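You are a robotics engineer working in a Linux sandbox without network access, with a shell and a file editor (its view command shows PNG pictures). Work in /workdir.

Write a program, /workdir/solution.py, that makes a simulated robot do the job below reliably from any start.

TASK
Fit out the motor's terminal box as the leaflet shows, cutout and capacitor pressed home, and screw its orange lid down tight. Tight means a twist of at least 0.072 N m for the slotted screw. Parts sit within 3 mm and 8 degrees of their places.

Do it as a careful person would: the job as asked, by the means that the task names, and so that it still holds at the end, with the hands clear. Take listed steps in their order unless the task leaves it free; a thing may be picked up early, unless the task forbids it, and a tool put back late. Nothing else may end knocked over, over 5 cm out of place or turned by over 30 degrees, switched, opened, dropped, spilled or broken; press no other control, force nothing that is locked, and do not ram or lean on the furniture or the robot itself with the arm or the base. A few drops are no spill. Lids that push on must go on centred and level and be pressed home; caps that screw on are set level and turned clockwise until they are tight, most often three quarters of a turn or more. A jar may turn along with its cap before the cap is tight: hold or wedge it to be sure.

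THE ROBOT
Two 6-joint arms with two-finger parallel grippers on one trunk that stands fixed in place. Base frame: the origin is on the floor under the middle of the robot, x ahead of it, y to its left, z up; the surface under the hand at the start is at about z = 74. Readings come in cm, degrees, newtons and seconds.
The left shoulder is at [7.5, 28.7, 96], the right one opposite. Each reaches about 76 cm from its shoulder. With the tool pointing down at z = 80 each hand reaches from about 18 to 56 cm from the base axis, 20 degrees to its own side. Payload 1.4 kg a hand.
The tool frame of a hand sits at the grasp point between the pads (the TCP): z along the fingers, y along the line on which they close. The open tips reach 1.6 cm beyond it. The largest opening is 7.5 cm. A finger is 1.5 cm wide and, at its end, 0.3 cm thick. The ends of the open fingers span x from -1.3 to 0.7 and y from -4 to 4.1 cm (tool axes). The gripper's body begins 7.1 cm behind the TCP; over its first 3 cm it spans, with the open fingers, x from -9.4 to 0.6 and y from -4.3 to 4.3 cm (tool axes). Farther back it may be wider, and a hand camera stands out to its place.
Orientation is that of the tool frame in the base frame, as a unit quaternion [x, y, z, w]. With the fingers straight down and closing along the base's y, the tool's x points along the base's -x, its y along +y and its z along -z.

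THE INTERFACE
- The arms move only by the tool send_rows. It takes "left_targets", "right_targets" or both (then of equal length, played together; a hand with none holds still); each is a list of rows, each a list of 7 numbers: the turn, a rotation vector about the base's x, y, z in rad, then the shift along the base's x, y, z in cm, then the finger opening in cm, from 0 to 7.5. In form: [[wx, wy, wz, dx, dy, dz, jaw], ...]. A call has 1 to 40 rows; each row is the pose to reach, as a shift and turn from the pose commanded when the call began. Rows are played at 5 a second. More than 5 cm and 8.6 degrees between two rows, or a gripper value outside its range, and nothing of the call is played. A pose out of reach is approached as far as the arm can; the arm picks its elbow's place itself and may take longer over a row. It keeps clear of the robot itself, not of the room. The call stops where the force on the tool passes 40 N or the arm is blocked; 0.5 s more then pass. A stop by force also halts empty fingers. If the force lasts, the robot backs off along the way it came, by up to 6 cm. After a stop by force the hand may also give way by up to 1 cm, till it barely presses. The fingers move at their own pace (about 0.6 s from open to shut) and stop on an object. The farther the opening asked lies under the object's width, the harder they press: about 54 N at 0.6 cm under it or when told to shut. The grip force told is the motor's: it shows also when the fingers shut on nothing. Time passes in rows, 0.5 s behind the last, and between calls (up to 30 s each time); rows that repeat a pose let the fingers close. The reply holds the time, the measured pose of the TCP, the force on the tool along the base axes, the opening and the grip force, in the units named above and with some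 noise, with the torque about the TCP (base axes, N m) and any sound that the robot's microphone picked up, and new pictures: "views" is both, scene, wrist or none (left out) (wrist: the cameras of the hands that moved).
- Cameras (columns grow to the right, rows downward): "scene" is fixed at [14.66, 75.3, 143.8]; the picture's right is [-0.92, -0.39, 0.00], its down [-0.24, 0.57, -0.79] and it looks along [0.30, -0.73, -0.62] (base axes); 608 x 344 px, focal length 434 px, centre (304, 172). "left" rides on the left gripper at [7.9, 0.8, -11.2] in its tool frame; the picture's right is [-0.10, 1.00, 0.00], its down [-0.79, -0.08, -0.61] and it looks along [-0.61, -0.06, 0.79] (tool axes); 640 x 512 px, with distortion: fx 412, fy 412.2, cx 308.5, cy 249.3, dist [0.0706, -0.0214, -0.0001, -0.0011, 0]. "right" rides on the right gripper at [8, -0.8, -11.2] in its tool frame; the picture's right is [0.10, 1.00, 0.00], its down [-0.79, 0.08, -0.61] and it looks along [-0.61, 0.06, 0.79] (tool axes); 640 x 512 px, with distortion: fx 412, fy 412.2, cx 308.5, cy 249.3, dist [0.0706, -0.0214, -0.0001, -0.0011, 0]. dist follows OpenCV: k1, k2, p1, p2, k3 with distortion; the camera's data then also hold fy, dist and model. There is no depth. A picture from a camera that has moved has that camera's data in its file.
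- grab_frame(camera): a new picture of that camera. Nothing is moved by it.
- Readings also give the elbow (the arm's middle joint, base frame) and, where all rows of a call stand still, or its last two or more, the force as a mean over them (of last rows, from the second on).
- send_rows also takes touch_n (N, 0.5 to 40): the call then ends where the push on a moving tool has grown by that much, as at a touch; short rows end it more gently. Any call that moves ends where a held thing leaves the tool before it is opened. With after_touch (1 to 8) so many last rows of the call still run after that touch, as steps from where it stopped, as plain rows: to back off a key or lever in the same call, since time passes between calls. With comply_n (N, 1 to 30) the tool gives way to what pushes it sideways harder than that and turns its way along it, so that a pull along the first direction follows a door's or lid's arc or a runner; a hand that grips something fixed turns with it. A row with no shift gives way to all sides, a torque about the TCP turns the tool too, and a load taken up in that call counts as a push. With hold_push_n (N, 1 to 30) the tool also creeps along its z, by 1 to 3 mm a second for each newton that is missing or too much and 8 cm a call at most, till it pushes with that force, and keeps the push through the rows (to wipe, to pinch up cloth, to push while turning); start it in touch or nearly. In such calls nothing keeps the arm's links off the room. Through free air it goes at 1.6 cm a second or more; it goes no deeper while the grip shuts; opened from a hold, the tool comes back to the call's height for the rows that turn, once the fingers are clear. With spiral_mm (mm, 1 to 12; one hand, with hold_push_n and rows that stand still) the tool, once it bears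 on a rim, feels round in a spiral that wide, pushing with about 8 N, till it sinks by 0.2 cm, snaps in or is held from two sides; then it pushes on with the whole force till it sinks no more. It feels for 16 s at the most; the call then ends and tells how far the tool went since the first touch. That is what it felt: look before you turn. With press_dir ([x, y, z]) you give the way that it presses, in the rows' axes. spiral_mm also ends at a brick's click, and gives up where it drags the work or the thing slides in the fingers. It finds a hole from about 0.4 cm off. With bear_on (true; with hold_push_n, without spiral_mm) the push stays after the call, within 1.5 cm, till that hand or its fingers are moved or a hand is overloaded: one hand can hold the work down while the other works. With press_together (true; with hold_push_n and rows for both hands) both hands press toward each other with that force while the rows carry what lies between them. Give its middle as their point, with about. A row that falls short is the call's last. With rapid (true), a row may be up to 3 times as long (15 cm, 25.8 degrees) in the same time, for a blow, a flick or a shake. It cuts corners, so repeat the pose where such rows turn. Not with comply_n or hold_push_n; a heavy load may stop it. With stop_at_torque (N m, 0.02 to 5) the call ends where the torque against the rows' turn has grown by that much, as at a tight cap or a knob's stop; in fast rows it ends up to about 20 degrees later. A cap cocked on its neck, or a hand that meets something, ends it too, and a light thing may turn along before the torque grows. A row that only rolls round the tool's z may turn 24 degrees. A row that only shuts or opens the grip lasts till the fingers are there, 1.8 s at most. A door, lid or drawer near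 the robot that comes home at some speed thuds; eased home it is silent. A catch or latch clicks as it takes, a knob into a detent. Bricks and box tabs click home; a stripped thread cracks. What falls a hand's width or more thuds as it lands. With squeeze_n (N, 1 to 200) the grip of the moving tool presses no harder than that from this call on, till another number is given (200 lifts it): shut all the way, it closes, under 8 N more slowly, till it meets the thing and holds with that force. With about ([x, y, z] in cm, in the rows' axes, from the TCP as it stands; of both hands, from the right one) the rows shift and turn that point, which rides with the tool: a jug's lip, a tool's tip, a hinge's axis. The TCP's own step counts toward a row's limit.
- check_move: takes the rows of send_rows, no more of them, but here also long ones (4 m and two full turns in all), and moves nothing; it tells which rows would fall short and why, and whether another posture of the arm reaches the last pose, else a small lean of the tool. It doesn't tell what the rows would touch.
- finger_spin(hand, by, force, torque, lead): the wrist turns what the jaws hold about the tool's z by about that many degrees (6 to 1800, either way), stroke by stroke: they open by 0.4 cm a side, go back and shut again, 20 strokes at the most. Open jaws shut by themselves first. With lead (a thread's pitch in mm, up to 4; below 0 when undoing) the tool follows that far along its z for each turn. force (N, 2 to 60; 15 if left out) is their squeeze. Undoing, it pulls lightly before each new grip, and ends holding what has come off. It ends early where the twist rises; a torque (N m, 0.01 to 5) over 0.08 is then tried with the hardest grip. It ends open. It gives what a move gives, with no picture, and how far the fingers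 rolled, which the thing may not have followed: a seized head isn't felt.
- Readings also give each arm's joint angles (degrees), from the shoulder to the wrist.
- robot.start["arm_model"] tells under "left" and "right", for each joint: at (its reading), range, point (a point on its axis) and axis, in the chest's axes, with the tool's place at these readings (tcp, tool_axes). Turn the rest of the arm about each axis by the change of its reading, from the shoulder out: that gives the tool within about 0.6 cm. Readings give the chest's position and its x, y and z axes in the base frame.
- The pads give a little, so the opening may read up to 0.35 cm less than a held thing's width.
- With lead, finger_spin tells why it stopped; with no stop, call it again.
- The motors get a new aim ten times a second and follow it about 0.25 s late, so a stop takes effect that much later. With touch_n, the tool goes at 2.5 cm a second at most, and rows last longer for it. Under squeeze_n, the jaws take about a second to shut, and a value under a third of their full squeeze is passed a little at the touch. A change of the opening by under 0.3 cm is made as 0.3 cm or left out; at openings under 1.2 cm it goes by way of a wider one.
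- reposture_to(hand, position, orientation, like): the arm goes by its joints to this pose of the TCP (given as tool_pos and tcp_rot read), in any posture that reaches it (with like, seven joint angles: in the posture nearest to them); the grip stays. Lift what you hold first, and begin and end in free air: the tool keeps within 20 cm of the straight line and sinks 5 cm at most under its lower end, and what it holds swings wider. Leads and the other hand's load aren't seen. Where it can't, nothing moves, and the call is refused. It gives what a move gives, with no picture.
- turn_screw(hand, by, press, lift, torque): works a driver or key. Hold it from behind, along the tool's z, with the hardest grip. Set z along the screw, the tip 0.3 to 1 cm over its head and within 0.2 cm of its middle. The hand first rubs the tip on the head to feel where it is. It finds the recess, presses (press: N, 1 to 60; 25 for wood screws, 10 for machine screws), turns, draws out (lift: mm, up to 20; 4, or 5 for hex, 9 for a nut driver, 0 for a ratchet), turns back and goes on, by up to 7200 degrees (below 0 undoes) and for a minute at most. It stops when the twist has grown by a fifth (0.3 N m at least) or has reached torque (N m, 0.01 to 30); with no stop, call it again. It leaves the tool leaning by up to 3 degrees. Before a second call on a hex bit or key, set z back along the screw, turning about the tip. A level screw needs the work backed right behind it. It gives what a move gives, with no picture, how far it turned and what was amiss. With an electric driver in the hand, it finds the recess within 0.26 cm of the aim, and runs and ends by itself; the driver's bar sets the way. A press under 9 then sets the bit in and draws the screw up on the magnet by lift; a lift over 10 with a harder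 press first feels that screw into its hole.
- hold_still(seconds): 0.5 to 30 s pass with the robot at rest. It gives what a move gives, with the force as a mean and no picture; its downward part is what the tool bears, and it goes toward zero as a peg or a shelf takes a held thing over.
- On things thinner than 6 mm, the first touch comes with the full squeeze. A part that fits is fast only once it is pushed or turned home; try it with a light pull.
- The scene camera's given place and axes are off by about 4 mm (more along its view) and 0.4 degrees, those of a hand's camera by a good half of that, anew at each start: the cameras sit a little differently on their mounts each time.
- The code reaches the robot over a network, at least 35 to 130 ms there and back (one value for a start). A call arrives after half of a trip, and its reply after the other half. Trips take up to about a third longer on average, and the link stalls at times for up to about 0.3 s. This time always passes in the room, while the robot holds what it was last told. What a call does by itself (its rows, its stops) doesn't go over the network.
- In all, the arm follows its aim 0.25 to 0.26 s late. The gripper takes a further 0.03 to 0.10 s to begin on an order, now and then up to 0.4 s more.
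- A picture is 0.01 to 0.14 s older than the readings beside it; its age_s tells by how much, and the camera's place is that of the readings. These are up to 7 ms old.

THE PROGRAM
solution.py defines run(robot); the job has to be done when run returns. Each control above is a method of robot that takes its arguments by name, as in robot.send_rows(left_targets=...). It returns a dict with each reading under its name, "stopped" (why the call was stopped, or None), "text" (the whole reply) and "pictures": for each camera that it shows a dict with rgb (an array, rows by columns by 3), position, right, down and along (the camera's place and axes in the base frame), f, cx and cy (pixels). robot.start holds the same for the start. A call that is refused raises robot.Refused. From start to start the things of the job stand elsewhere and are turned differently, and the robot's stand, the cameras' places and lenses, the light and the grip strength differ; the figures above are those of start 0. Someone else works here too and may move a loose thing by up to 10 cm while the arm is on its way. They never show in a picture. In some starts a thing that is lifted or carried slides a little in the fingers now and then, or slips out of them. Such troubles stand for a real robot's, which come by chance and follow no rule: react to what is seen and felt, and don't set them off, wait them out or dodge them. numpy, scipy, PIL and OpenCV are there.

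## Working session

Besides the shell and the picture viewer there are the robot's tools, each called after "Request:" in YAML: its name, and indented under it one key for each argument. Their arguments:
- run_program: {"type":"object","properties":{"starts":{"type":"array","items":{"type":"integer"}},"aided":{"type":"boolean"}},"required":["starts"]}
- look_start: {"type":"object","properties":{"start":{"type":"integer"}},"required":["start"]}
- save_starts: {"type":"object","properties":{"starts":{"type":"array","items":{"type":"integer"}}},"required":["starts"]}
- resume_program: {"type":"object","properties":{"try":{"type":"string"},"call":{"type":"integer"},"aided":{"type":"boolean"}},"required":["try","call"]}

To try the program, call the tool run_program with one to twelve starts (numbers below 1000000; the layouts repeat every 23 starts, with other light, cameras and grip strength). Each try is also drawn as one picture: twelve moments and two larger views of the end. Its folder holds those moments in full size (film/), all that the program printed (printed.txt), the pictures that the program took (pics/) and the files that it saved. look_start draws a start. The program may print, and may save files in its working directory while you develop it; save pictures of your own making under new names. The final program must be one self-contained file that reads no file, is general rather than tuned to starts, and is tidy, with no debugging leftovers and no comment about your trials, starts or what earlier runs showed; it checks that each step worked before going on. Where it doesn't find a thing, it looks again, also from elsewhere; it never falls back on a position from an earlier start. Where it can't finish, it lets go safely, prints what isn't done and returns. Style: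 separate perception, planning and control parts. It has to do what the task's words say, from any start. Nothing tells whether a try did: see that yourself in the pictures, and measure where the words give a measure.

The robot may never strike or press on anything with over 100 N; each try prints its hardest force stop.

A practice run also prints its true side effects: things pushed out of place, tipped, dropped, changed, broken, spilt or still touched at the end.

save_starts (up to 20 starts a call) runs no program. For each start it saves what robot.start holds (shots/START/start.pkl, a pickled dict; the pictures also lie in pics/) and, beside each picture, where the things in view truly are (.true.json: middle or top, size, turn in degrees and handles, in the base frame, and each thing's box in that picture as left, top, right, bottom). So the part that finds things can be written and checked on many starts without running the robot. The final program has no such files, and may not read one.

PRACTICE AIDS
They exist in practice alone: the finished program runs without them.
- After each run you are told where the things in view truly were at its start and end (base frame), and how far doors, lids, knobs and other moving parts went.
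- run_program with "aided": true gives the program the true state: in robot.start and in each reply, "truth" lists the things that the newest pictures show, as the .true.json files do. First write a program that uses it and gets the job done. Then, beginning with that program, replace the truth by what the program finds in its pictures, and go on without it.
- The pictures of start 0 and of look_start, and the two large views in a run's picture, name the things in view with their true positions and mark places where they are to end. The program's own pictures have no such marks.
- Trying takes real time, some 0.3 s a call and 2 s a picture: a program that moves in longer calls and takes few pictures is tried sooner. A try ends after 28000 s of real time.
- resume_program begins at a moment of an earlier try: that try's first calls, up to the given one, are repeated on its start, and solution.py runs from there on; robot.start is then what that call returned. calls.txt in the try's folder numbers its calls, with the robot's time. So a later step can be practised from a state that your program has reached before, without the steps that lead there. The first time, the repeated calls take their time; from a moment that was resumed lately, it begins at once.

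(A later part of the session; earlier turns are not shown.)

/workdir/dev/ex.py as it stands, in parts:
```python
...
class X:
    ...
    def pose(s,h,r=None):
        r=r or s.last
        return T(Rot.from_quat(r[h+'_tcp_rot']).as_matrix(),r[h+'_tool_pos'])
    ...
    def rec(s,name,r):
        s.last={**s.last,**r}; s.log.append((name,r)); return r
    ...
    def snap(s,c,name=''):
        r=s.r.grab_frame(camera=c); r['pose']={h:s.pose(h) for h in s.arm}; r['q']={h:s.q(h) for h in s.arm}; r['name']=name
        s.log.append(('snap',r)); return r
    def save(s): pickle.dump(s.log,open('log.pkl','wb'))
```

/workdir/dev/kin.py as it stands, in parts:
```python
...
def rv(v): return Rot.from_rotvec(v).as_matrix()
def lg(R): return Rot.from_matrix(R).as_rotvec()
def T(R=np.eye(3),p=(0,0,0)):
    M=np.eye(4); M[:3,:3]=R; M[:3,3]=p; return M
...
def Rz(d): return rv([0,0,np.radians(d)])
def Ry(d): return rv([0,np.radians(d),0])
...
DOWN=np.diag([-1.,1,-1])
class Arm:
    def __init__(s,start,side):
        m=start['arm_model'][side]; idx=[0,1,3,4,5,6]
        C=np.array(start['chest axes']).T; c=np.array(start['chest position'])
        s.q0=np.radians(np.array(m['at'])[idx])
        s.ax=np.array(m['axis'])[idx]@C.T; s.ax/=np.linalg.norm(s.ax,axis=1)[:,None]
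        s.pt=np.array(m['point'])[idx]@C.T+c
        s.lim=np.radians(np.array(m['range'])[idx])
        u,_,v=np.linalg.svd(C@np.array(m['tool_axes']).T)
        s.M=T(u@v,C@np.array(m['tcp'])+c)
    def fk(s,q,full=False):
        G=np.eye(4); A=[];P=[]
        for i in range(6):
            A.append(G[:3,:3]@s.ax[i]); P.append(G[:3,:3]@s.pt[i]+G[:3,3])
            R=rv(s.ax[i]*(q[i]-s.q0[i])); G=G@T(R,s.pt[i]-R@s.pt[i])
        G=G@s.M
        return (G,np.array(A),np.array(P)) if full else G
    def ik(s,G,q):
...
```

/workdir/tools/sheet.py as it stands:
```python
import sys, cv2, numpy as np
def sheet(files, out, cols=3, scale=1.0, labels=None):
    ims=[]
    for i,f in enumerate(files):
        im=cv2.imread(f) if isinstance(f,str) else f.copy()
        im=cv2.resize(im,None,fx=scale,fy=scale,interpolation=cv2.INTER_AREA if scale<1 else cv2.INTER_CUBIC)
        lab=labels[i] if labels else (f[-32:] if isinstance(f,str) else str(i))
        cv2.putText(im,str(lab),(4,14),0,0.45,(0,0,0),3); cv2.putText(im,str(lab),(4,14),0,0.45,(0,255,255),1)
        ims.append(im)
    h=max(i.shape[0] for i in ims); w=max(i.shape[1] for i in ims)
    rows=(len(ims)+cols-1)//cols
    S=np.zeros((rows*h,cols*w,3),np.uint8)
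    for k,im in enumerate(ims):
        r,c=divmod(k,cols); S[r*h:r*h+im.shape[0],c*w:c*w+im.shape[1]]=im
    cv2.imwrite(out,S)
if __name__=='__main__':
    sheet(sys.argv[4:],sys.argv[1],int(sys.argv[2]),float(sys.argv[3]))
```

View /workdir/tmp/a.png

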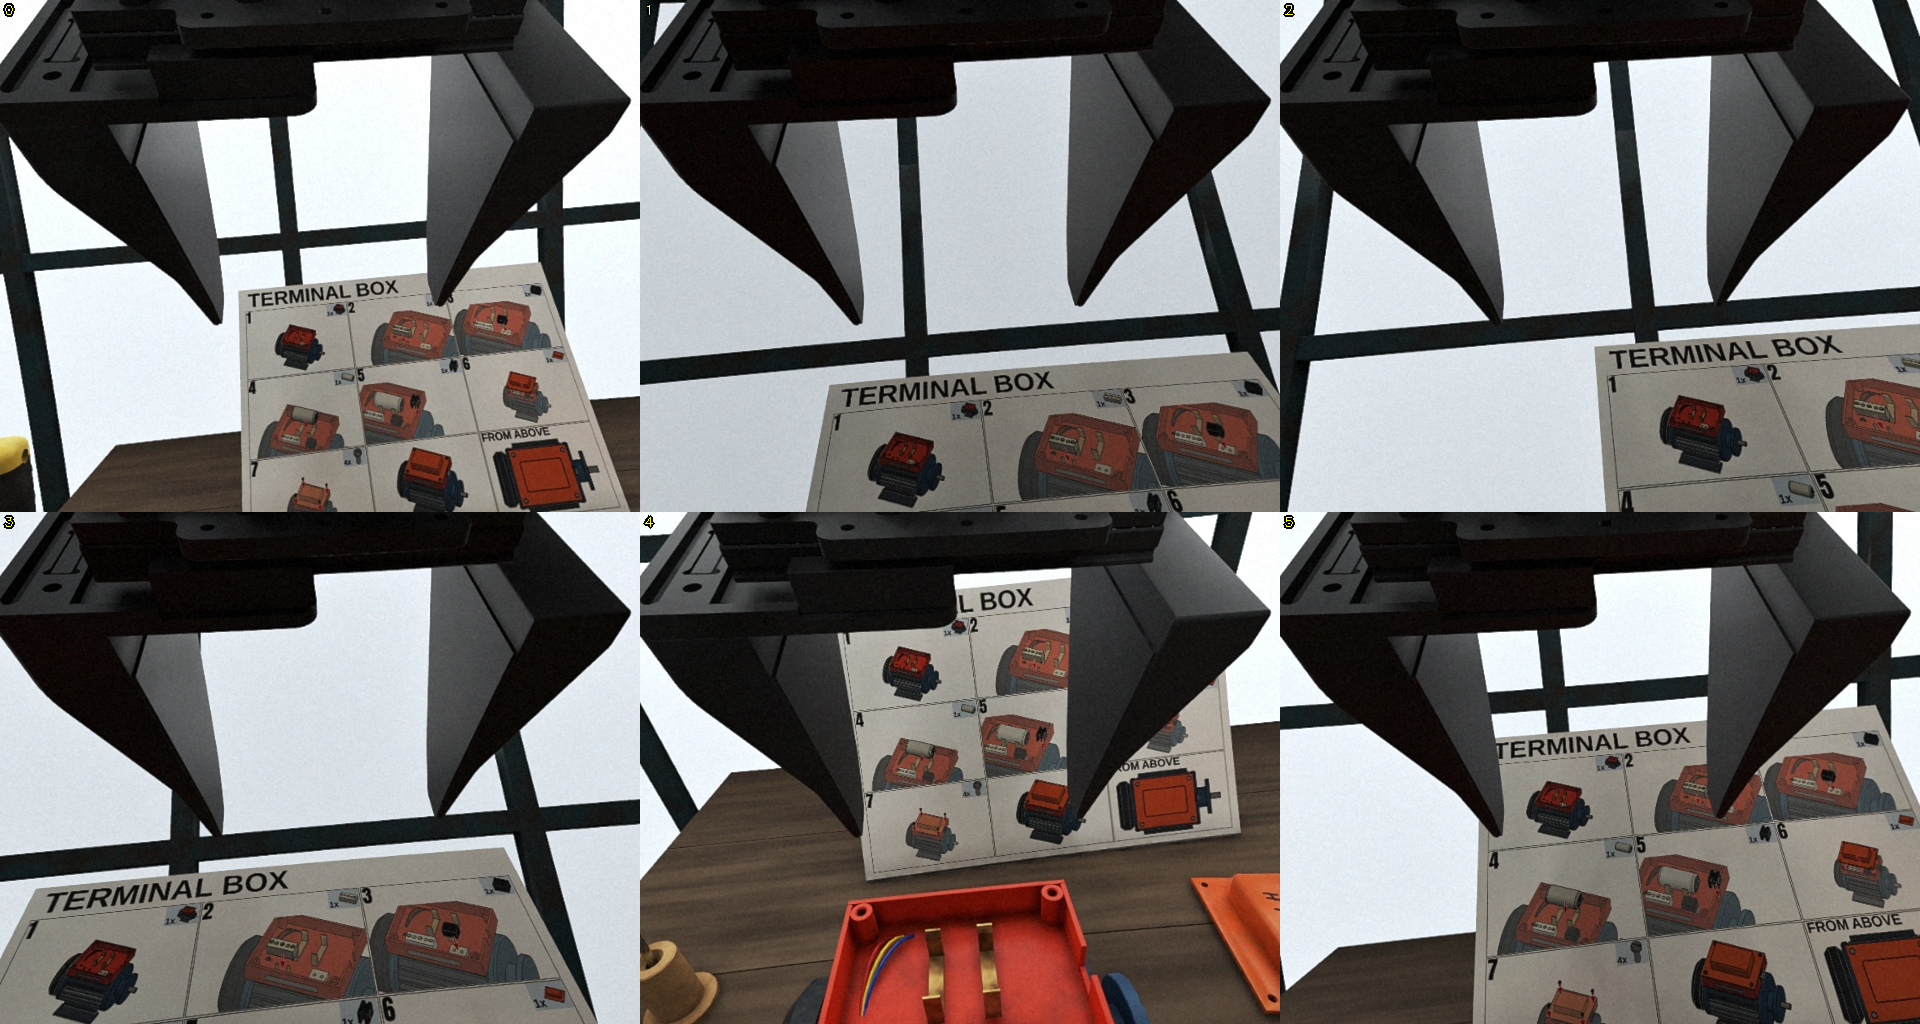

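```bash
cd /workdir; cat >> dev/ex.py <<'E'
    def goto(s,h,G,jaw=None,q=None,quiet=False,**kw):
        a=s.arm[h]; A=s.cmd[h]; jaw=s.jaw[h] if jaw is None else jaw
        q0,_=a.ik(A,s.q(h))
        if q is None:
            q,e=solve(a,G,q0)
            if e>0.05: print('unreachable',G[:3,3]); return None
        n=2
        while True:
            P=[a.fk(q0+(q-q0)*k/n) for k in range(n+1)]
            if all(np.linalg.norm(P[k+1][:3,3]-P[k][:3,3])<4 and np.degrees(np.linalg.norm(lg(P[k+1][:3,:3]@P[k][:3,:3].T)))<8 for k in range(n)): break
            n+=1
        P=P[1:]
        while P:
            part,P=P[:18],P[18:]
            A=s.cmd[h]
            rows=[[*lg(p[:3,:3]@A[:3,:3].T),*(p[:3,3]-A[:3,3]),jaw] for p in part]
            r=s.rec('move',s.r.send_rows(**{h+'_targets':np.array(rows).tolist()},**kw))
            s.cmd[h]=part[-1] if not r['stopped'] else s.pose(h)
            if r['stopped']: break
        s.jaw[h]=jaw
        Pm=s.pose(h)
        if not quiet: print(h,'goto t',r['time'],'to',G[:3,3],'err',Pm[:3,3]-G[:3,3],np.degrees(lg(Pm[:3,:3]@G[:3,:3].T)),'F',r[h+'_force'],r['stopped'], note(r))
        return r
def note(r):
    return ' | '.join(l for l in r['text'].split('\n') if not any(l.startswith(p) for p in ('time:','left_','right_','chest','left joints','right joints')))
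def solve(a,G,q0):
    best=(None,1e9)
    d=G[:3,3]-a.pt[0]; q1=np.arctan2(d[1],d[0])*a.ax[0][2]
    for q in [q0]+[np.array([q1,.6,1.2,1.0,1.57,r]) for r in(0,-1.5,1.5)]:
        q,e=a.ik(G,q)
        if e<best[1]: best=(q,e)
        if e<0.01: break
    return best
def toolR(head,tilt,roll):
    """head: direction of the lean (deg), tilt from vertical, roll about the vertical-equivalent z"""
    return Rz(head)@Ry(-tilt)@Rz(roll)@DOWN
def truth(r,name): return [t for t in r['truth'] if name in t['name']]
E
cat > solution.py <<'E'
import sys,os
sys.path.insert(0,'/workdir/dev')
def run(robot):
    from ex import X,T,Ry,Rz,Rx,DOWN,np,toolR,solve
    x=X(robot)
    h='left'
    box=np.array([29.3,49.2,88.6]); hd=40
    x.goto(h,T(toolR(hd,10,0),[25,46,102]))
    for tilt,roll,off in [(0,0,[0,0,4]),(0,0,[3,3,3]),(0,0,[6,6,3]),(-20,0,[0,0,3]),(-20,0,[3,3,3.5]),(-25,0,[-2,-2,3]),(0,45,[0,0,4]),(0,90,[0,0,4]),(0,90,[-4,4,3]),(0,110,[-4,4,3]),(20,110,[-4,4,4]),(0,0,[0,0,6]),(0,-45,[0,0,4]),(0,-90,[0,0,4]),(0,-90,[4,-4,3]),(0,-110,[4,-4,3]),(20,-110,[4,-4,4]),(0,0,[0,0,8])]:
        if x.goto(h,T(toolR(hd,tilt,roll),box+off)): x.snap(h,f'box {tilt} {roll}')
    for p,tl in [([47,62,100],25),([47,62,95],30),([52,56,100],25),([52,56,95],30),([42,68,100],25),([42,68,95],30)]:
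        if x.goto(h,T(toolR(55,tl,0),p)): x.snap(h,'leaflet')
    x.save()
E
```

```text
(no output)
```

Request:
run_program:
  starts: [2]

```text
start 2: the program ran to its end; ended at 37 s after 41 calls; force stops 0; side effects: none; picture: runs/005_start2/film.png
truly, at the start (base frame, cm): terminal block middle [21.0, 62.3, 74.7], turned 24.0 degrees; cable grommet middle [11.7, 60.5, 74.9], turned 143.0 degrees; hooded box lid middle [52.4, 33.7, 75.7], turned 117.0 degrees; thermal cutout middle [-6.1, 60.1, 74.9], turned 122.0 degrees; run capacitor middle [5.4, 62.4, 75.5], turned -120.0 degrees; slotted screw middle [27.1, 24.7, 74.4], turned -153.0 degrees; open pump motor middle [29.3, 49.2, 81.3], turned -45.0 degrees; flat screwdriver middle [18.9, 72.9, 85.3], turned -41.0 degrees; red wound pole middle [63.0, 0.8, 76.8], turned 45.0 degrees; yellow wound pole middle [58.1, 5.8, 76.8], turned 45.0 degrees; leaflet middle [51.3, 69.9, 87.3], turned -34.0 degrees; blue wound pole middle [53.1, 10.7, 76.8], turned 45.0 degrees
truly, at the end (base frame, cm): hooded box lid middle [52.4, 33.7, 75.7], turned 117.0 degrees; thermal cutout middle [-6.1, 60.1, 74.9], turned 122.0 degrees; leaflet middle [51.3, 69.9, 87.3], turned -34.0 degrees; open pump motor middle [29.3, 49.2, 81.3], turned -45.0 degrees; red wound pole middle [63.0, 0.8, 76.8], turned 45.0 degrees; yellow wound pole middle [58.1, 5.8, 76.8], turned 45.0 degrees; blue wound pole middle [53.1, 10.7, 76.8], turned 45.0 degrees
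left goto t 2.1 to [ 25.  46. 102.] err [-0.02 -0.11 -0.12] [ 0.02 -0.01  0.04] F [1.7, 2.5, 1.9] None 
left goto t 3.3 to [29.3 49.2 92.6] err [-0.16 -0.22  0.03] [ 0.04 -0.11 -0.01] F [-2.9, -1.4, -1.3] None 
left goto t 4.4 to [32.3 52.2 91.6] err [ 0.01 -0.13  0.01] [ 0.23 -0.28 -0.01] F [-4.3, -2.0, -1.1] None 
left goto t 5.6 to [35.3 55.2 91.6] err [ 0.11 -0.18  0.13] [ 0.23 -0.28 -0.01] F [-1.6, -2.1, 1.2] None 
left goto t 6.9 to [29.3 49.2 91.6] err [ 0.09  0.02 -0.13] [ 0.32 -0.04  0.07] F [0.2, 1.1, 0.1] None 
unreachable [32.3 52.2 92.1]
left goto t 8.1 to [27.3 47.2 91.6] err [-0.01  0.13 -0.16] [0.   0.08 0.12] F [3.3, 3.4, -0.7] None 
left goto t 10.3 to [29.3 49.2 92.6] err [ 0.1   0.13 -0.04] [-0.23  0.25 -0.19] F [0.9, 1.4, 0.2] None 
left goto t 12.4 to [29.3 49.2 92.6] err [ 0.06 -0.19 -0.05] [-0.06  0.15 -0.31] F [-1.7, -2.3, -0.4] None 
left goto t 13.6 to [25.3 53.2 91.6] err [-0.17 -0.04  0.2 ] [ 0.26  0.01 -0.05] F [-0.1, 0.1, 1.7] None 
left goto t 15.2 to [25.3 53.2 91.6] err [-0.03 -0.04 -0.07] [-0.11  0.03 -0.27] F [-0.9, -0.8, -1.1] None 
left goto t 16.5 to [25.3 53.2 92.6] err [-0.01  0.05 -0.05] [-0.17  0.27 -0.24] F [2.1, 1.8, 1.0] None 
left goto t 20.3 to [29.3 49.2 94.6] err [-0.05 -0.07  0.01] [-0.21 -0.44  0.24] F [-2.2, -1.8, -1.1] None 
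left goto t 22.2 to [29.3 49.2 92.6] err [-0.04  0.01 -0.11] [-0.23  0.01  0.3 ] F [2.3, 1.4, 1.1] None 
left goto t 24.2 to [29.3 49.2 92.6] err [-0.05  0.12 -0.11] [-0.05 -0.1   0.31] F [1.4, 0.1, 0.7] None 
left goto t 25.3 to [33.3 45.2 91.6] err [-0.15 -0.12  0.09] [-0.1  -0.21 -0.05] F [-2.5, -0.1, -0.4] None 
left goto t 26.7 to [33.3 45.2 91.6] err [-0.05 -0.05 -0.06] [-0.06  0.32  0.11] F [1.6, 0.3, -0.1] None 
left goto t 28.0 to [33.3 45.2 92.6] err [ 0.    0.01 -0.05] [-0.29  0.16  0.15] F [3.1, 0.5, 0.9] None 
left goto t 31.9 to [29.3 49.2 96.6] err [-0.02  0.02  0.03] [ 0.18  0.19 -0.27] F [-3.0, -2.3, -1.4] None 
unreachable [ 47.  62. 100.]
left goto t 34.1 to [47. 62. 95.] err [-0.13  0.12  0.17] [ 0.05 -0.05  0.14] F [1.7, 2.1, 2.0] None 
unreachable [ 52.  56. 100.]
left goto t 35.4 to [52. 56. 95.] err [-0.09  0.04 -0.01] [ 0.09 -0.28 -0.01] F [-2.9, -0.8, -0.9] None 
unreachable [ 42.  68. 100.]
left goto t 37.0 to [42. 68. 95.] err [ 0.21 -0.05 -0.33] [-0.28  0.59  0.12] F [2.5, 2.3, 0.4] None
```

```bash
cd /workdir; cat > tools/snaps.py <<'E'
import pickle,sys,cv2,numpy as np
sys.path.insert(0,'/workdir/tools')
from sheet import sheet
def snaps(run):
    L=pickle.load(open(f'/workdir/runs/{run}/log.pkl','rb'))
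    out=[]
    for n,r in L:
        if n=='snap':
            for c,p in r['pictures'].items():
                p=dict(p); p['cam']=c; p['name']=r.get('name'); p['pose']=r.get('pose'); p['q']=r.get('q'); p['truth']=r.get('truth'); out.append(p)
    return out
if __name__=='__main__':
    S=snaps(sys.argv[1]); idx=eval(sys.argv[2]) if len(sys.argv)>2 else range(len(S))
    sc=float(sys.argv[3]) if len(sys.argv)>3 else 1; cols=int(sys.argv[4]) if len(sys.argv)>4 else 3
    idx=[i for i in idx if i<len(S)]
    sheet([cv2.cvtColor(S[i]['rgb'],cv2.COLOR_RGB2BGR) for i in idx],'/workdir/tmp/a.png',cols,sc,[f"{i} {S[i]['name']}" for i in idx]); print(len(S))
E
python3 tools/snaps.py 005_start2 "[0,1,2,3,5,7,9,12,15]"
```

```text
20
```

View /workdir/tmp/a.png

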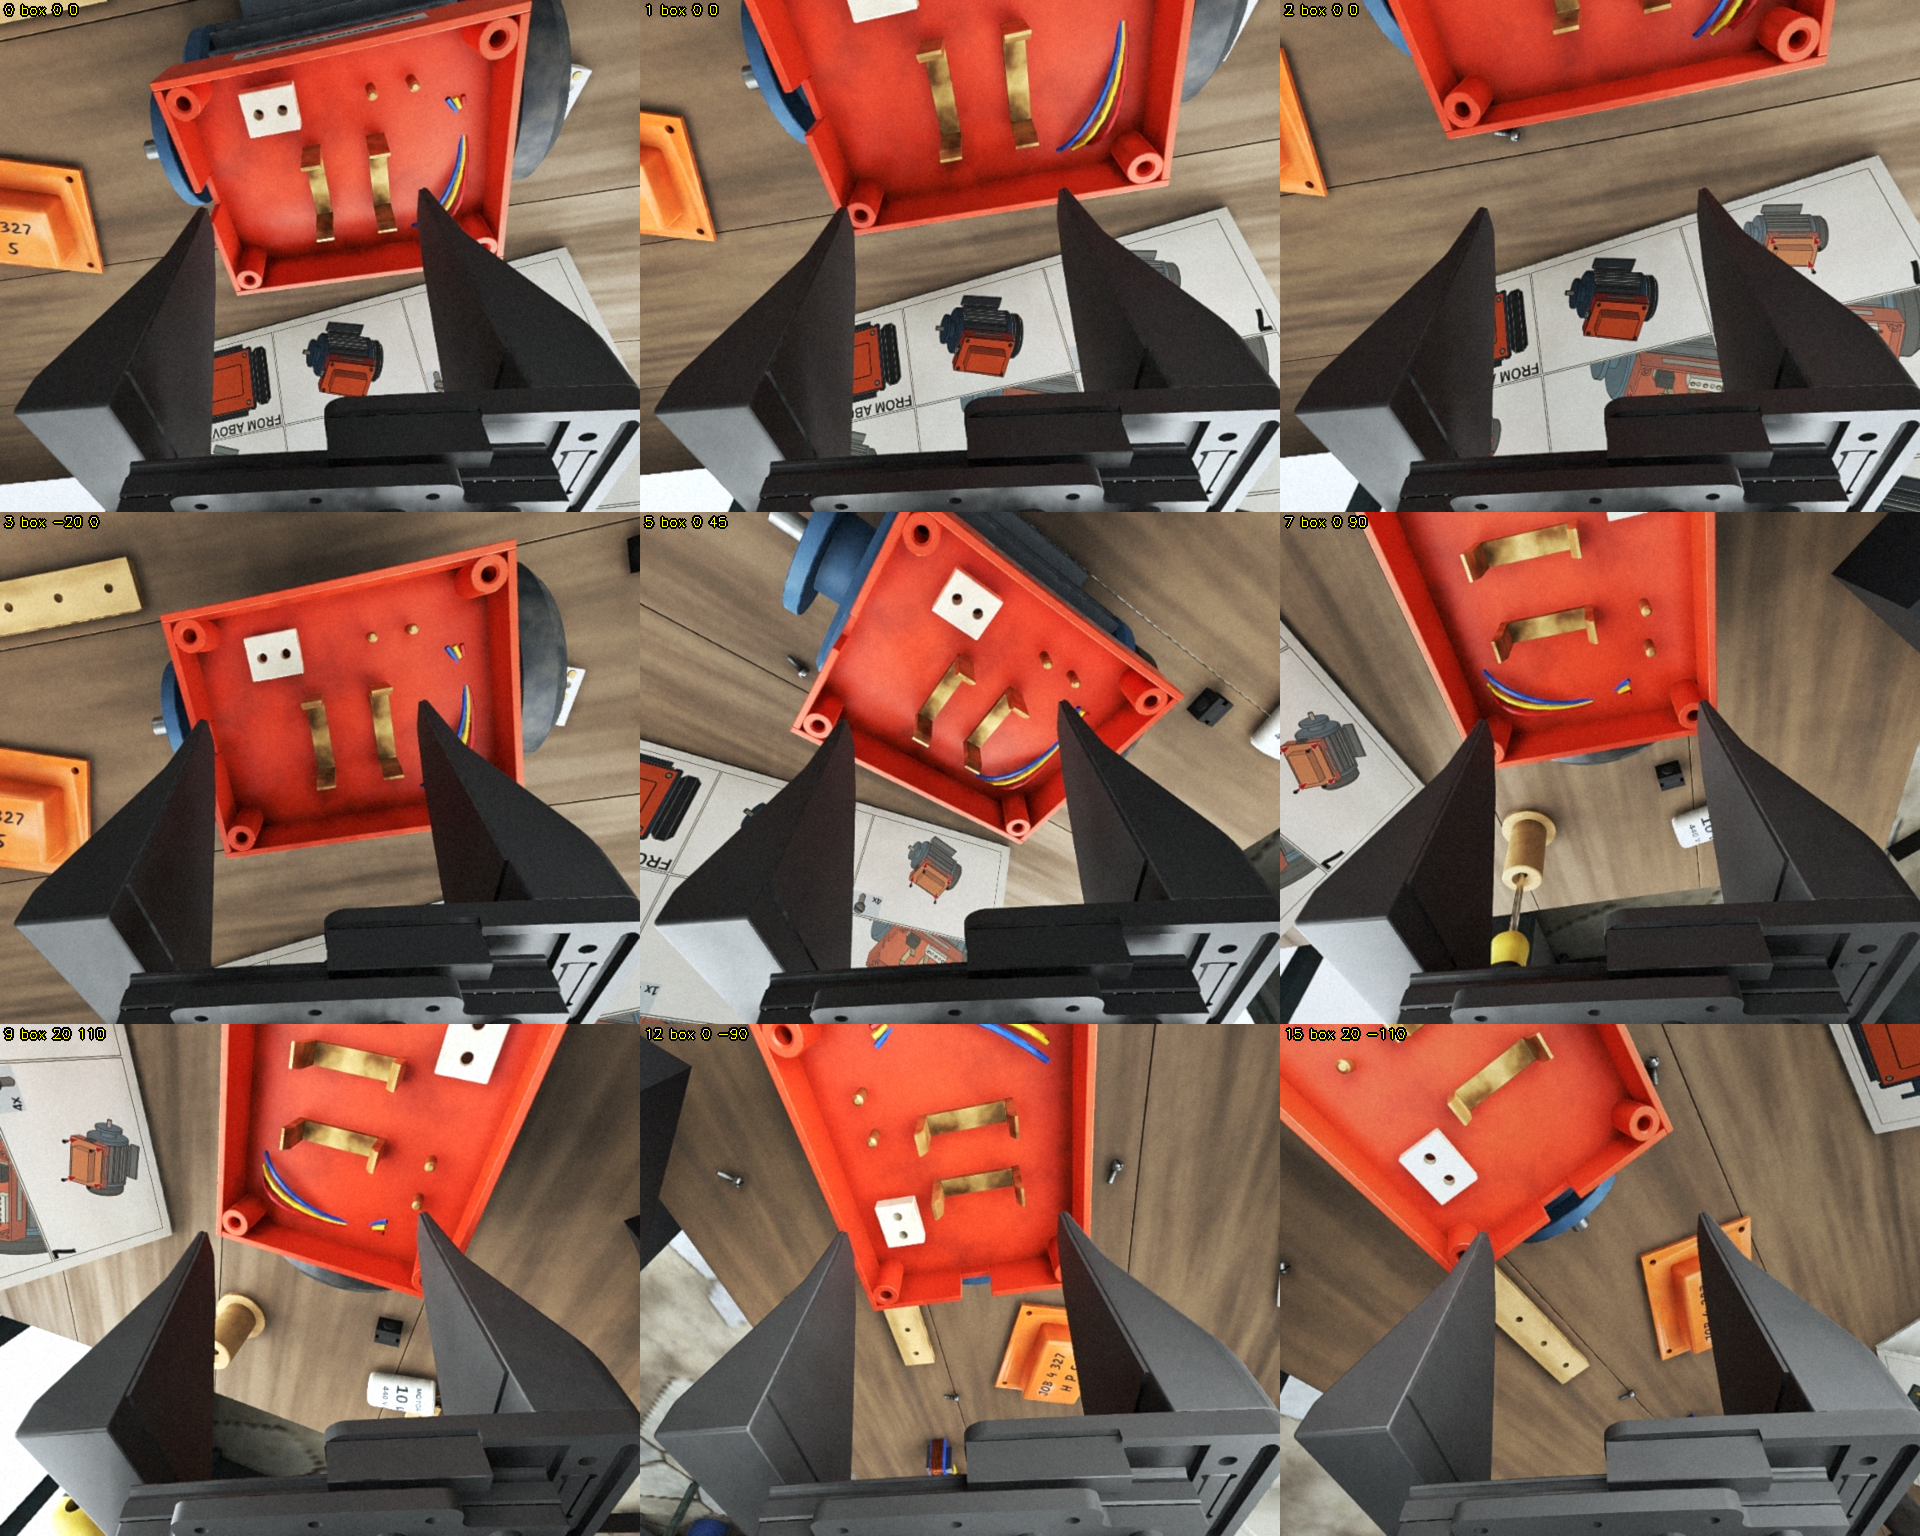

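```bash
cd /workdir; python3 - <<'E'
import cv2,sys
sys.path.insert(0,'tools')
from sheet import sheet
from snaps import snaps
S=snaps('005_start2')
ims=[cv2.rotate(cv2.cvtColor(S[i]['rgb'],cv2.COLOR_RGB2BGR),cv2.ROTATE_180)[130:,:] for i in (17,18)]
sheet(ims,'tmp/a.png',1,2)
E
```

```text
(no output)
```

View /workdir/tmp/a.png

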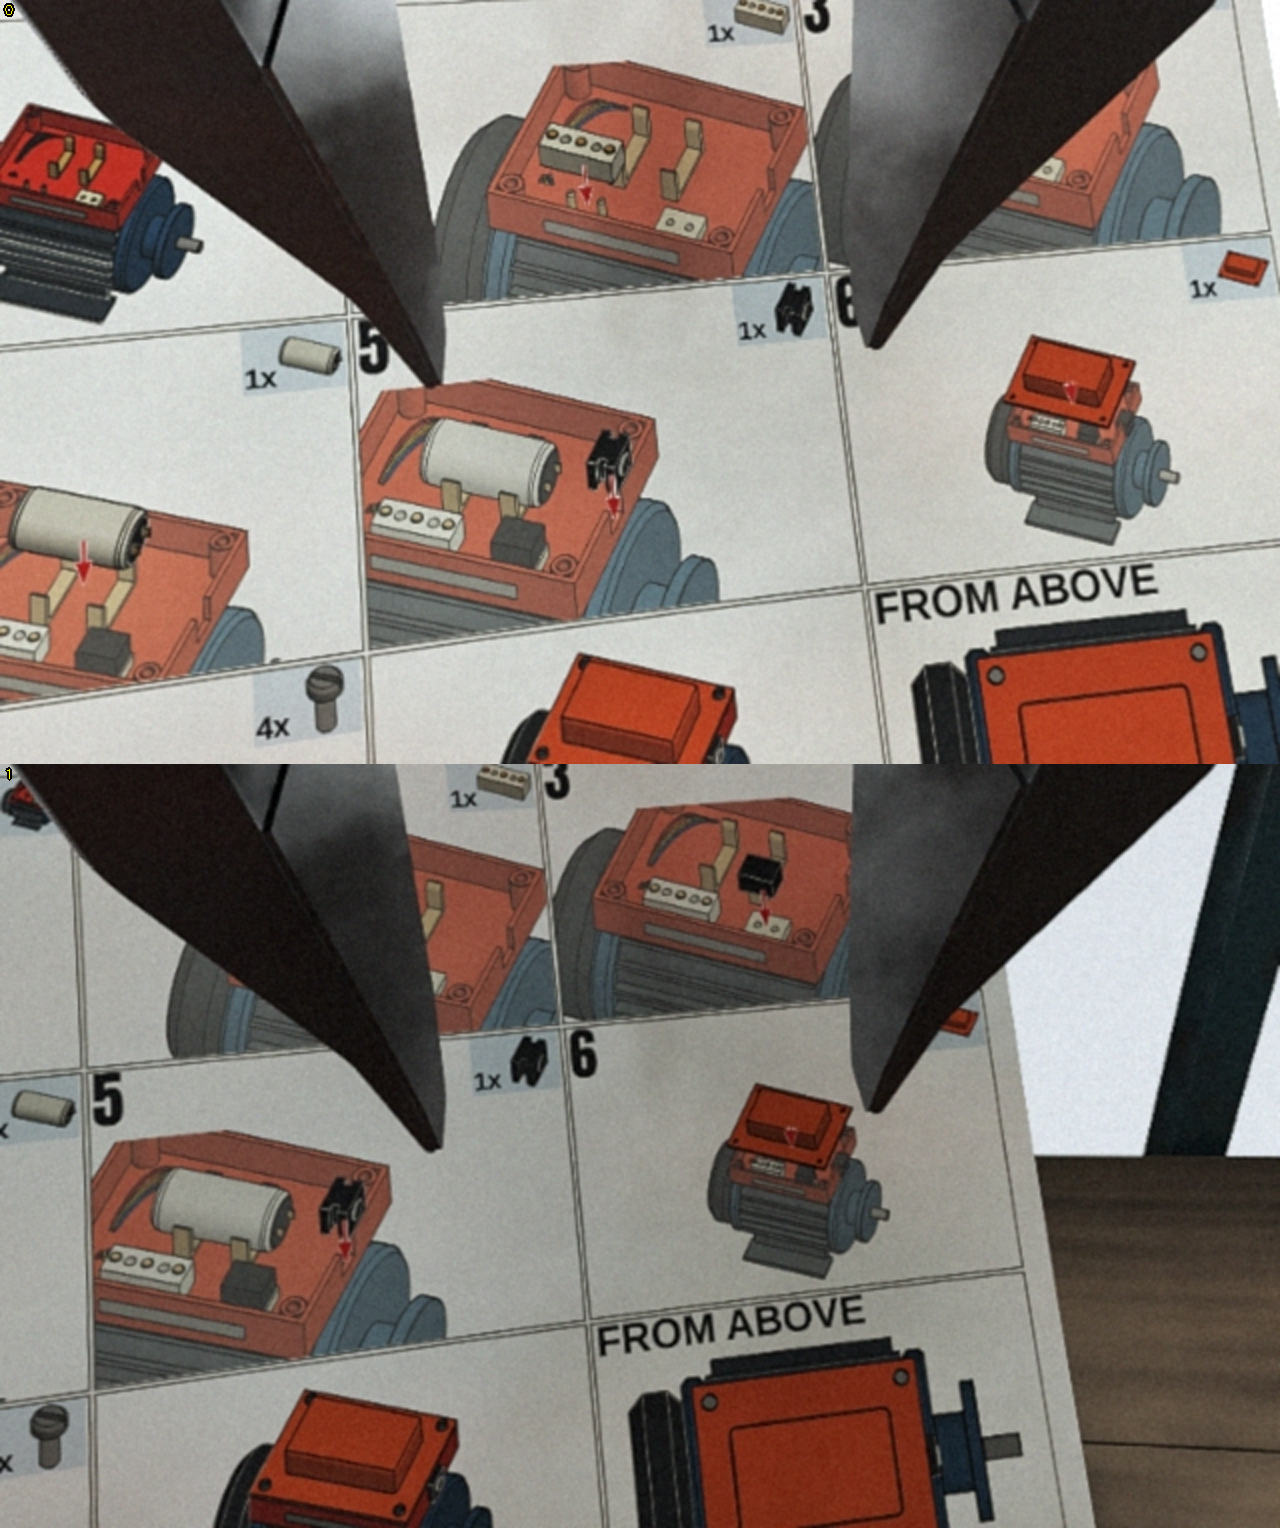

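```bash
cd /workdir; cat > solution.py <<'E'
import sys,os
sys.path.insert(0,'/workdir/dev')
def run(robot):
    from ex import X,T,Ry,Rz,Rx,DOWN,np,toolR,solve,truth
    x=X(robot)
    h='left'
    def around(p,name,views):
        p=np.array(p); d=p-x.arm[h].pt[0]; hd=np.degrees(np.arctan2(d[1],d[0]))
        for tilt,roll,up in views:
            if x.goto(h,T(Rz(hd+roll)@Ry(-tilt)@DOWN,p+[0,0,up]),quiet=True): x.snap(h,f'{name} {tilt} {roll}')
    x.goto(h,T(DOWN,[28,22,95]))
    V=[(0,-80,3),(0,-40,3),(0,0,3),(0,40,3),(0,80,3),(25,60,3),(25,0,3),(25,-40,3),(-15,0,4)]
    around([29.9,19.4,74.9],'grommet',V[1:])
    around([30.9,28.5,74.4],'screw',V)
    around([40.2,34.3,74.8],'cutout',V)
    x.goto(h,T(DOWN,[30,25,90]))
    around([31.5,6.4,75.5],'cap',[(0,40,3),(25,40,3),(0,0,3),(0,-40,3),(0,80,4)])
    around([38.,12.1,75.5],'block',[(0,30,3),(25,30,3),(0,0,4)])
    x.goto(h,T(DOWN,[28,22,95]))
    h='right'
    x.goto(h,T(DOWN,[45,-20,90]))
    around([58,-17.2,77.4],'lid',[(20,0,3),(10,-30,5),(15,30,5),(45,0,3)])
    x.save()
E
```

```text
(no output)
```

Request:
run_program:
  starts: [0]

```text
start 0: the program ran to its end; ended at 80 s after 78 calls; force stops 0; side effects: none; picture: runs/006_start0/film.png
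truly, at the start (base frame, cm): terminal block middle [41.1, 12.1, 74.7], turned 88.0 degrees; cable grommet middle [29.9, 19.4, 74.9], turned -162.0 degrees; hooded box lid middle [60.3, -17.2, 75.7], turned 174.0 degrees; thermal cutout middle [40.2, 34.3, 74.8], turned -170.0 degrees; run capacitor middle [31.5, 6.4, 75.5], turned 4.0 degrees; slotted screw middle [30.9, 28.5, 74.4], turned 167.0 degrees; slotted screw middle [38.1, -1.2, 74.4], turned -68.0 degrees; slotted screw middle [32.9, -10.1, 74.3], turned 148.0 degrees; slotted screw middle [37.0, -14.5, 74.3], turned 166.0 degrees; open pump motor middle [50.5, 9.1, 81.3], turned -90.0 degrees; blue wound pole middle [40.1, -35.0, 76.8], turned 0.0 degrees; blue wound pole middle [47.1, -35.0, 76.8], turned 0.0 degrees; cross screwdriver middle [57.7, -35.5, 84.8], turned -107.0 degrees; yellow wound pole middle [40.1, -42.0, 76.8], turned 0.0 degrees; yellow wound pole middle [47.1, -42.0, 76.8], turned 0.0 degrees; flat screwdriver middle [60.0, 33.2, 85.3], turned -86.0 degrees
truly, at the end (base frame, cm): terminal block middle [41.1, 12.1, 74.7], turned 88.0 degrees; cable grommet middle [30.0, 24.3, 74.7], turned 91.0 degrees; hooded box lid middle [60.3, -17.2, 75.7], turned 174.0 degrees; thermal cutout middle [40.2, 34.3, 74.8], turned -170.0 degrees; run capacitor middle [31.5, 6.4, 75.5], turned 4.0 degrees; slotted screw middle [30.9, 28.5, 74.4], turned 167.0 degrees; blue wound pole middle [40.1, -35.0, 76.8], turned 0.0 degrees; yellow wound pole middle [47.1, -42.0, 76.8], turned 0.0 degrees; open pump motor middle [50.4, 9.2, 81.3], turned -90.0 degrees; leaflet middle [81.9, 0.1, 87.3], turned -87.0 degrees; yellow wound pole middle [40.1, -42.0, 76.8], turned 0.0 degrees; red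 wound pole middle [47.1, -49.0, 76.8], turned 0.0 degrees; flat screwdriver middle [60.0, 33.1, 85.3], turned -92.0 degrees; red wound pole middle [40.1, -49.0, 76.8], turned 0.0 degrees
left goto t 1.6 to [28. 22. 95.] err [ 0.18 -0.06  0.  ] [ 0.34 -0.23  0.  ] F [2.1, -1.0, 0.4] None 
left goto t 54.6 to [30. 25. 90.] err [ 0.1   0.04 -0.05] [-0.23  0.11  0.34] F [1.8, 0.8, -0.8] None stops so far: 2
left goto t 73.4 to [28. 22. 95.] err [ 0.2  -0.12  0.02] [-0.46  0.   -0.23] F [1.9, -0.5, 1.1] None stops so far: 2
right goto t 75.2 to [ 45. -20.  90.] err [0.   0.01 0.15] [ 0.11 -0.11  0.  ] F [-2.1, 0.4, -0.8] None stops so far: 2
unreachable [ 58.  -17.2  82.4]
```

```bash
cd /workdir; python3 - <<'E'
import cv2,sys,pickle
sys.path.insert(0,'tools'); sys.path.insert(0,'dev')
from sheet import sheet
from snaps import snaps
from ex import note
L=pickle.load(open('runs/006_start0/log.pkl','rb'))
for n,r in L:
    if n=='move' and r['stopped']: print(r['time'],r['stopped'],note(r),r['left_tool_pos'],r['left_force'])
S=snaps('006_start0')
ims=[cv2.cvtColor(s['rgb'],cv2.COLOR_RGB2BGR)[40:240,200:440] for s in S]
sheet(ims,'tmp/a.png',8,1,[f"{i} {s['name']}" for i,s in enumerate(S)])
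E
```

```text
15.7 stopped in row 8 (left hand): the arm was blocked; the commanded pose is now the measured one the left forearm leant on something, up to 19 N | stops so far: 1 | stopped in row 8 (left hand): the arm was blocked; the commanded pose is now the measured one [29.0, 19.54, 79.11] [-2.0, 1.7, 0.6]
16.8 stopped in row 2 (left hand): the arm was blocked; the commanded pose is now the measured one the left forearm leant on something, up to 20 N | stops so far: 2 | stopped in row 2 (left hand): the arm was blocked; the commanded pose is now the measured one [28.96, 19.55, 78.88] [-0.4, 0.3, 0.9]
```

View /workdir/tmp/a.png

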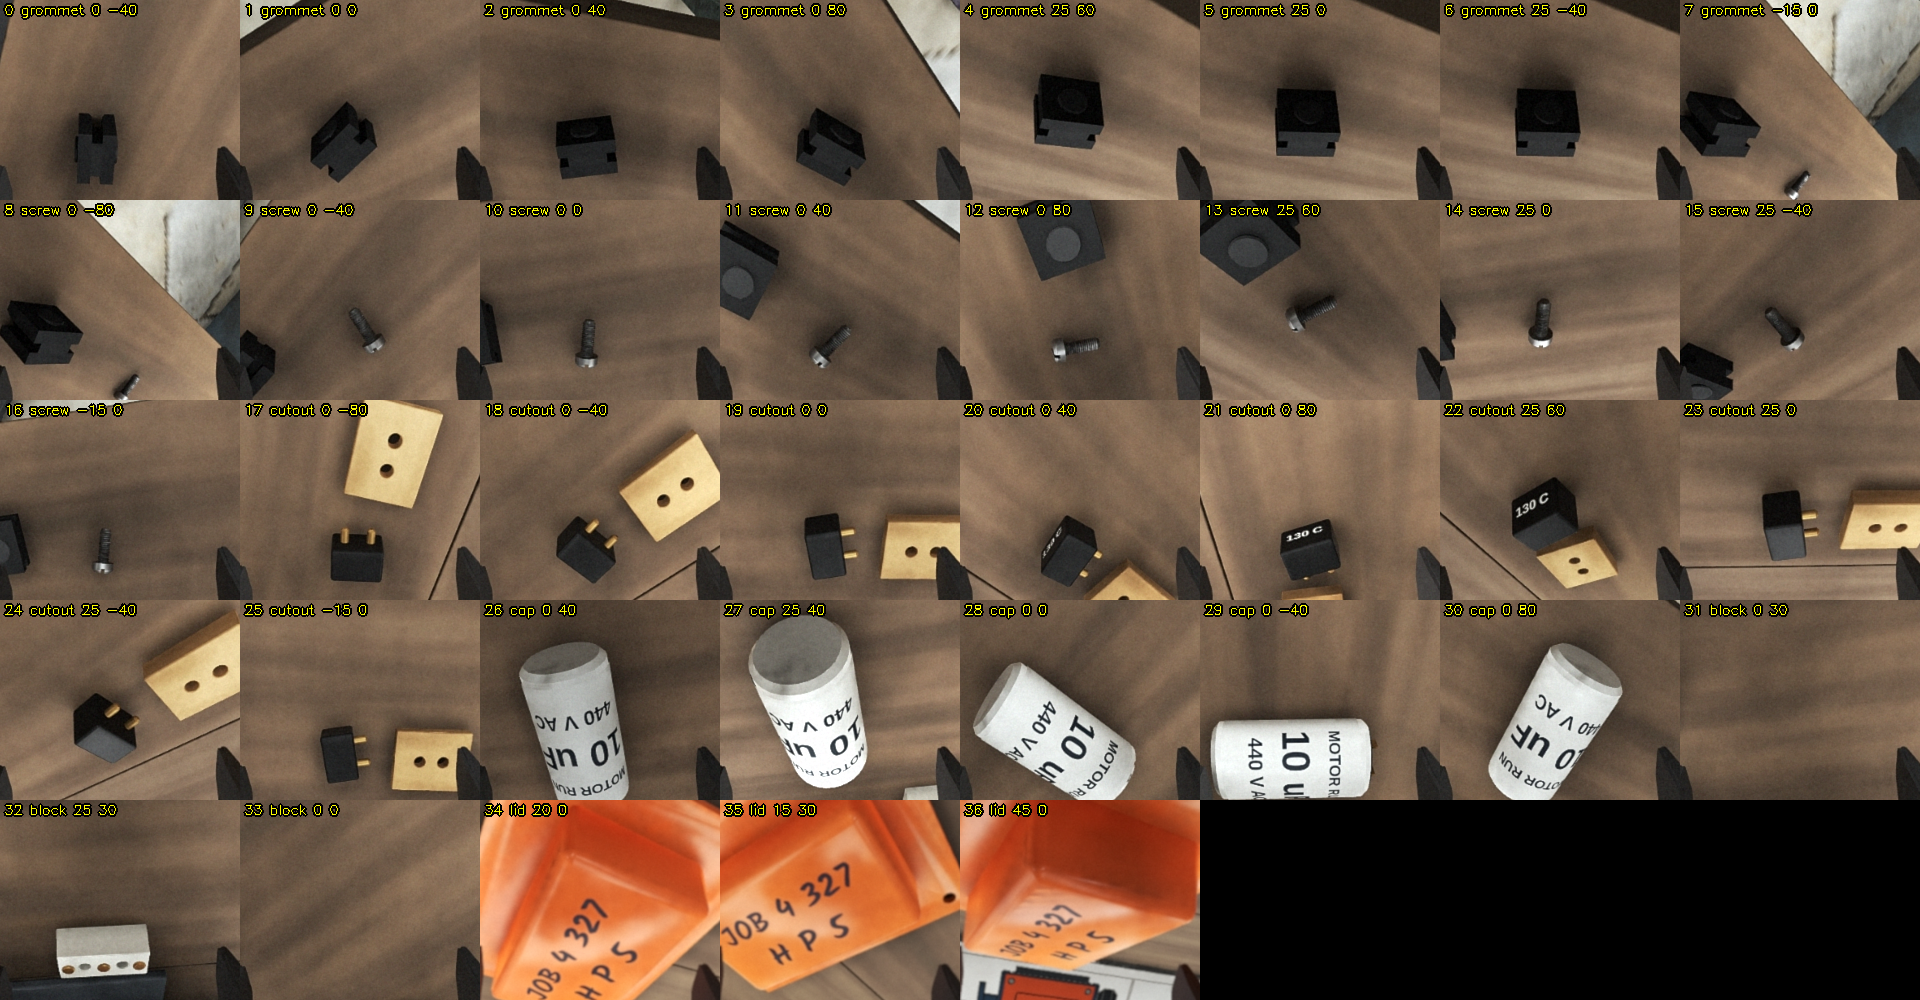

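```bash
cd /workdir; cat > dev/vis0.py <<'E'
import numpy as np, cv2
from kin import *
def camT(p):
    R=np.array([p['right'],p['down'],p['along']]).T; u,_,v=np.linalg.svd(R)
    return T(u@v,p['position'])
def KD(p):
    return np.array([[p['f'],0,p['cx']],[0,p.get('fy',p['f']),p['cy']],[0,0,1.]]),np.array(p.get('dist',np.zeros(5)),float)
def proj(p,M,X):
    """M: object in camera frame"""
    X=np.asarray(X,float); Y=X@M[:3,:3].T+M[:3,3]
    x=Y[...,0]/Y[...,2]; y=Y[...,1]/Y[...,2]; K,D=KD(p); r2=x*x+y*y
    k=1+D[0]*r2+D[1]*r2*r2+D[4]*r2**3
    xd=x*k+2*D[2]*x*y+D[3]*(r2+2*x*x); yd=y*k+D[2]*(r2+2*y*y)+2*D[3]*x*y
    return np.stack([K[0,0]*xd+K[0,2],K[1,1]*yd+K[1,2]],-1)
def pnp(p,X,uv):
    K,D=KD(p); ok,r,t=cv2.solvePnP(np.array(X,float),np.array(uv,float),K,D,flags=cv2.SOLVEPNP_SQPNP)
    r,t=cv2.solvePnPRefineLM(np.array(X,float),np.array(uv,float),K,D,r,t)
    return T(rv(r.ravel()),t.ravel())
def rectify(p,M,z,xr,yr,s):
    xs=np.arange(xr[1],xr[0],-1/s); ys=np.arange(yr[1],yr[0],-1/s)
    X=np.stack(np.broadcast_arrays(xs[:,None],ys[None,:],z),-1)
    uv=proj(p,M,X).astype(np.float32)
    return cv2.remap(np.ascontiguousarray(p['rgb'][...,::-1]),uv[...,0],uv[...,1],cv2.INTER_CUBIC)
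def grid(im,xr,yr,s):
    im=im.copy()
    for x in np.arange(np.ceil(xr[0]),xr[1]):
        r=int(round((xr[1]-x)*s)); im[r:r+1,::4]=(255,255,0); cv2.putText(im,f'{x:.0f}',(0,r),0,.4,(255,255,255),1)
    for y in np.arange(np.ceil(yr[0]),yr[1]):
        c=int(round((yr[1]-y)*s)); im[::4,c:c+1]=(255,255,0); cv2.putText(im,f'{y:.0f}',(c,10),0,.4,(255,255,255),1)
    return im
E
python3 - <<'E'
import sys; sys.path[:0]=['dev','tools']
from vis0 import *
from snaps import snaps
S=snaps('005_start2'); p=S[0]
im=cv2.resize(np.ascontiguousarray(p['rgb'][0:310,130:560,::-1]),None,fx=3,fy=3,interpolation=cv2.INTER_CUBIC)
cv2.imwrite('tmp/a.png',im)
E
```

```text
(no output)
```

View /workdir/tmp/a.png

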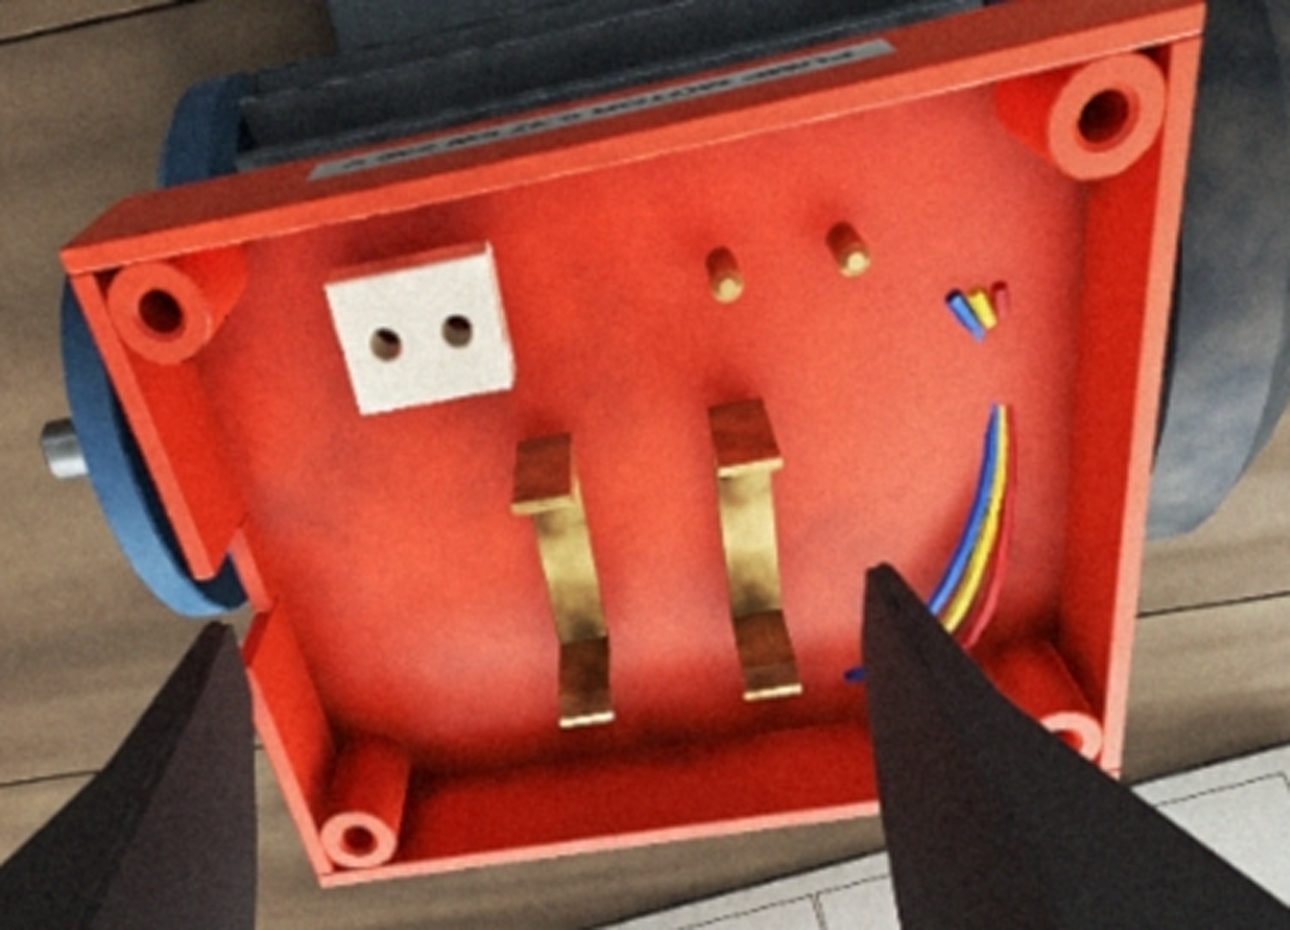

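```bash
cd /workdir; python3 - <<'E'
import sys; sys.path[:0]=['dev','tools']
from vis0 import *
from snaps import snaps
np.set_printoptions(precision=2,suppress=True)
S=snaps('005_start2'); p=S[0]
uv=np.array([(62,250),(1205,3),(324,886),(1118,785)])/3+[130-.33,-.33]
X=[(-5.2,-6.4,0),(-5.2,6.4,0),(5.2,-6.4,0),(5.2,6.4,0)]
M=pnp(p,X,uv); print(proj(p,M,X)-uv)
W=camT(p)@M; print(W, np.degrees(lg(W[:3,:3]@Rz(-45))))
xr=(-6,6);yr=(-7,7);s=60
a=grid(rectify(p,M,0,xr,yr,s),xr,yr,s)
b=grid(rectify(p,M,-1.6,xr,yr,s),xr,yr,s)
cv2.imwrite('tmp/a.png',np.hstack([a,b]))
E
```

```text
[[ 0.07  0.09]
 [-0.02  0.05]
 [-0.33 -0.08]
 [ 0.22 -0.13]]
[[ 0.7  -0.72 -0.   28.57]
 [ 0.71  0.7  -0.04 50.59]
 [ 0.03  0.03  1.   88.67]
 [ 0.    0.    0.    1.  ]] [ 2.24 -0.18  0.66]
```

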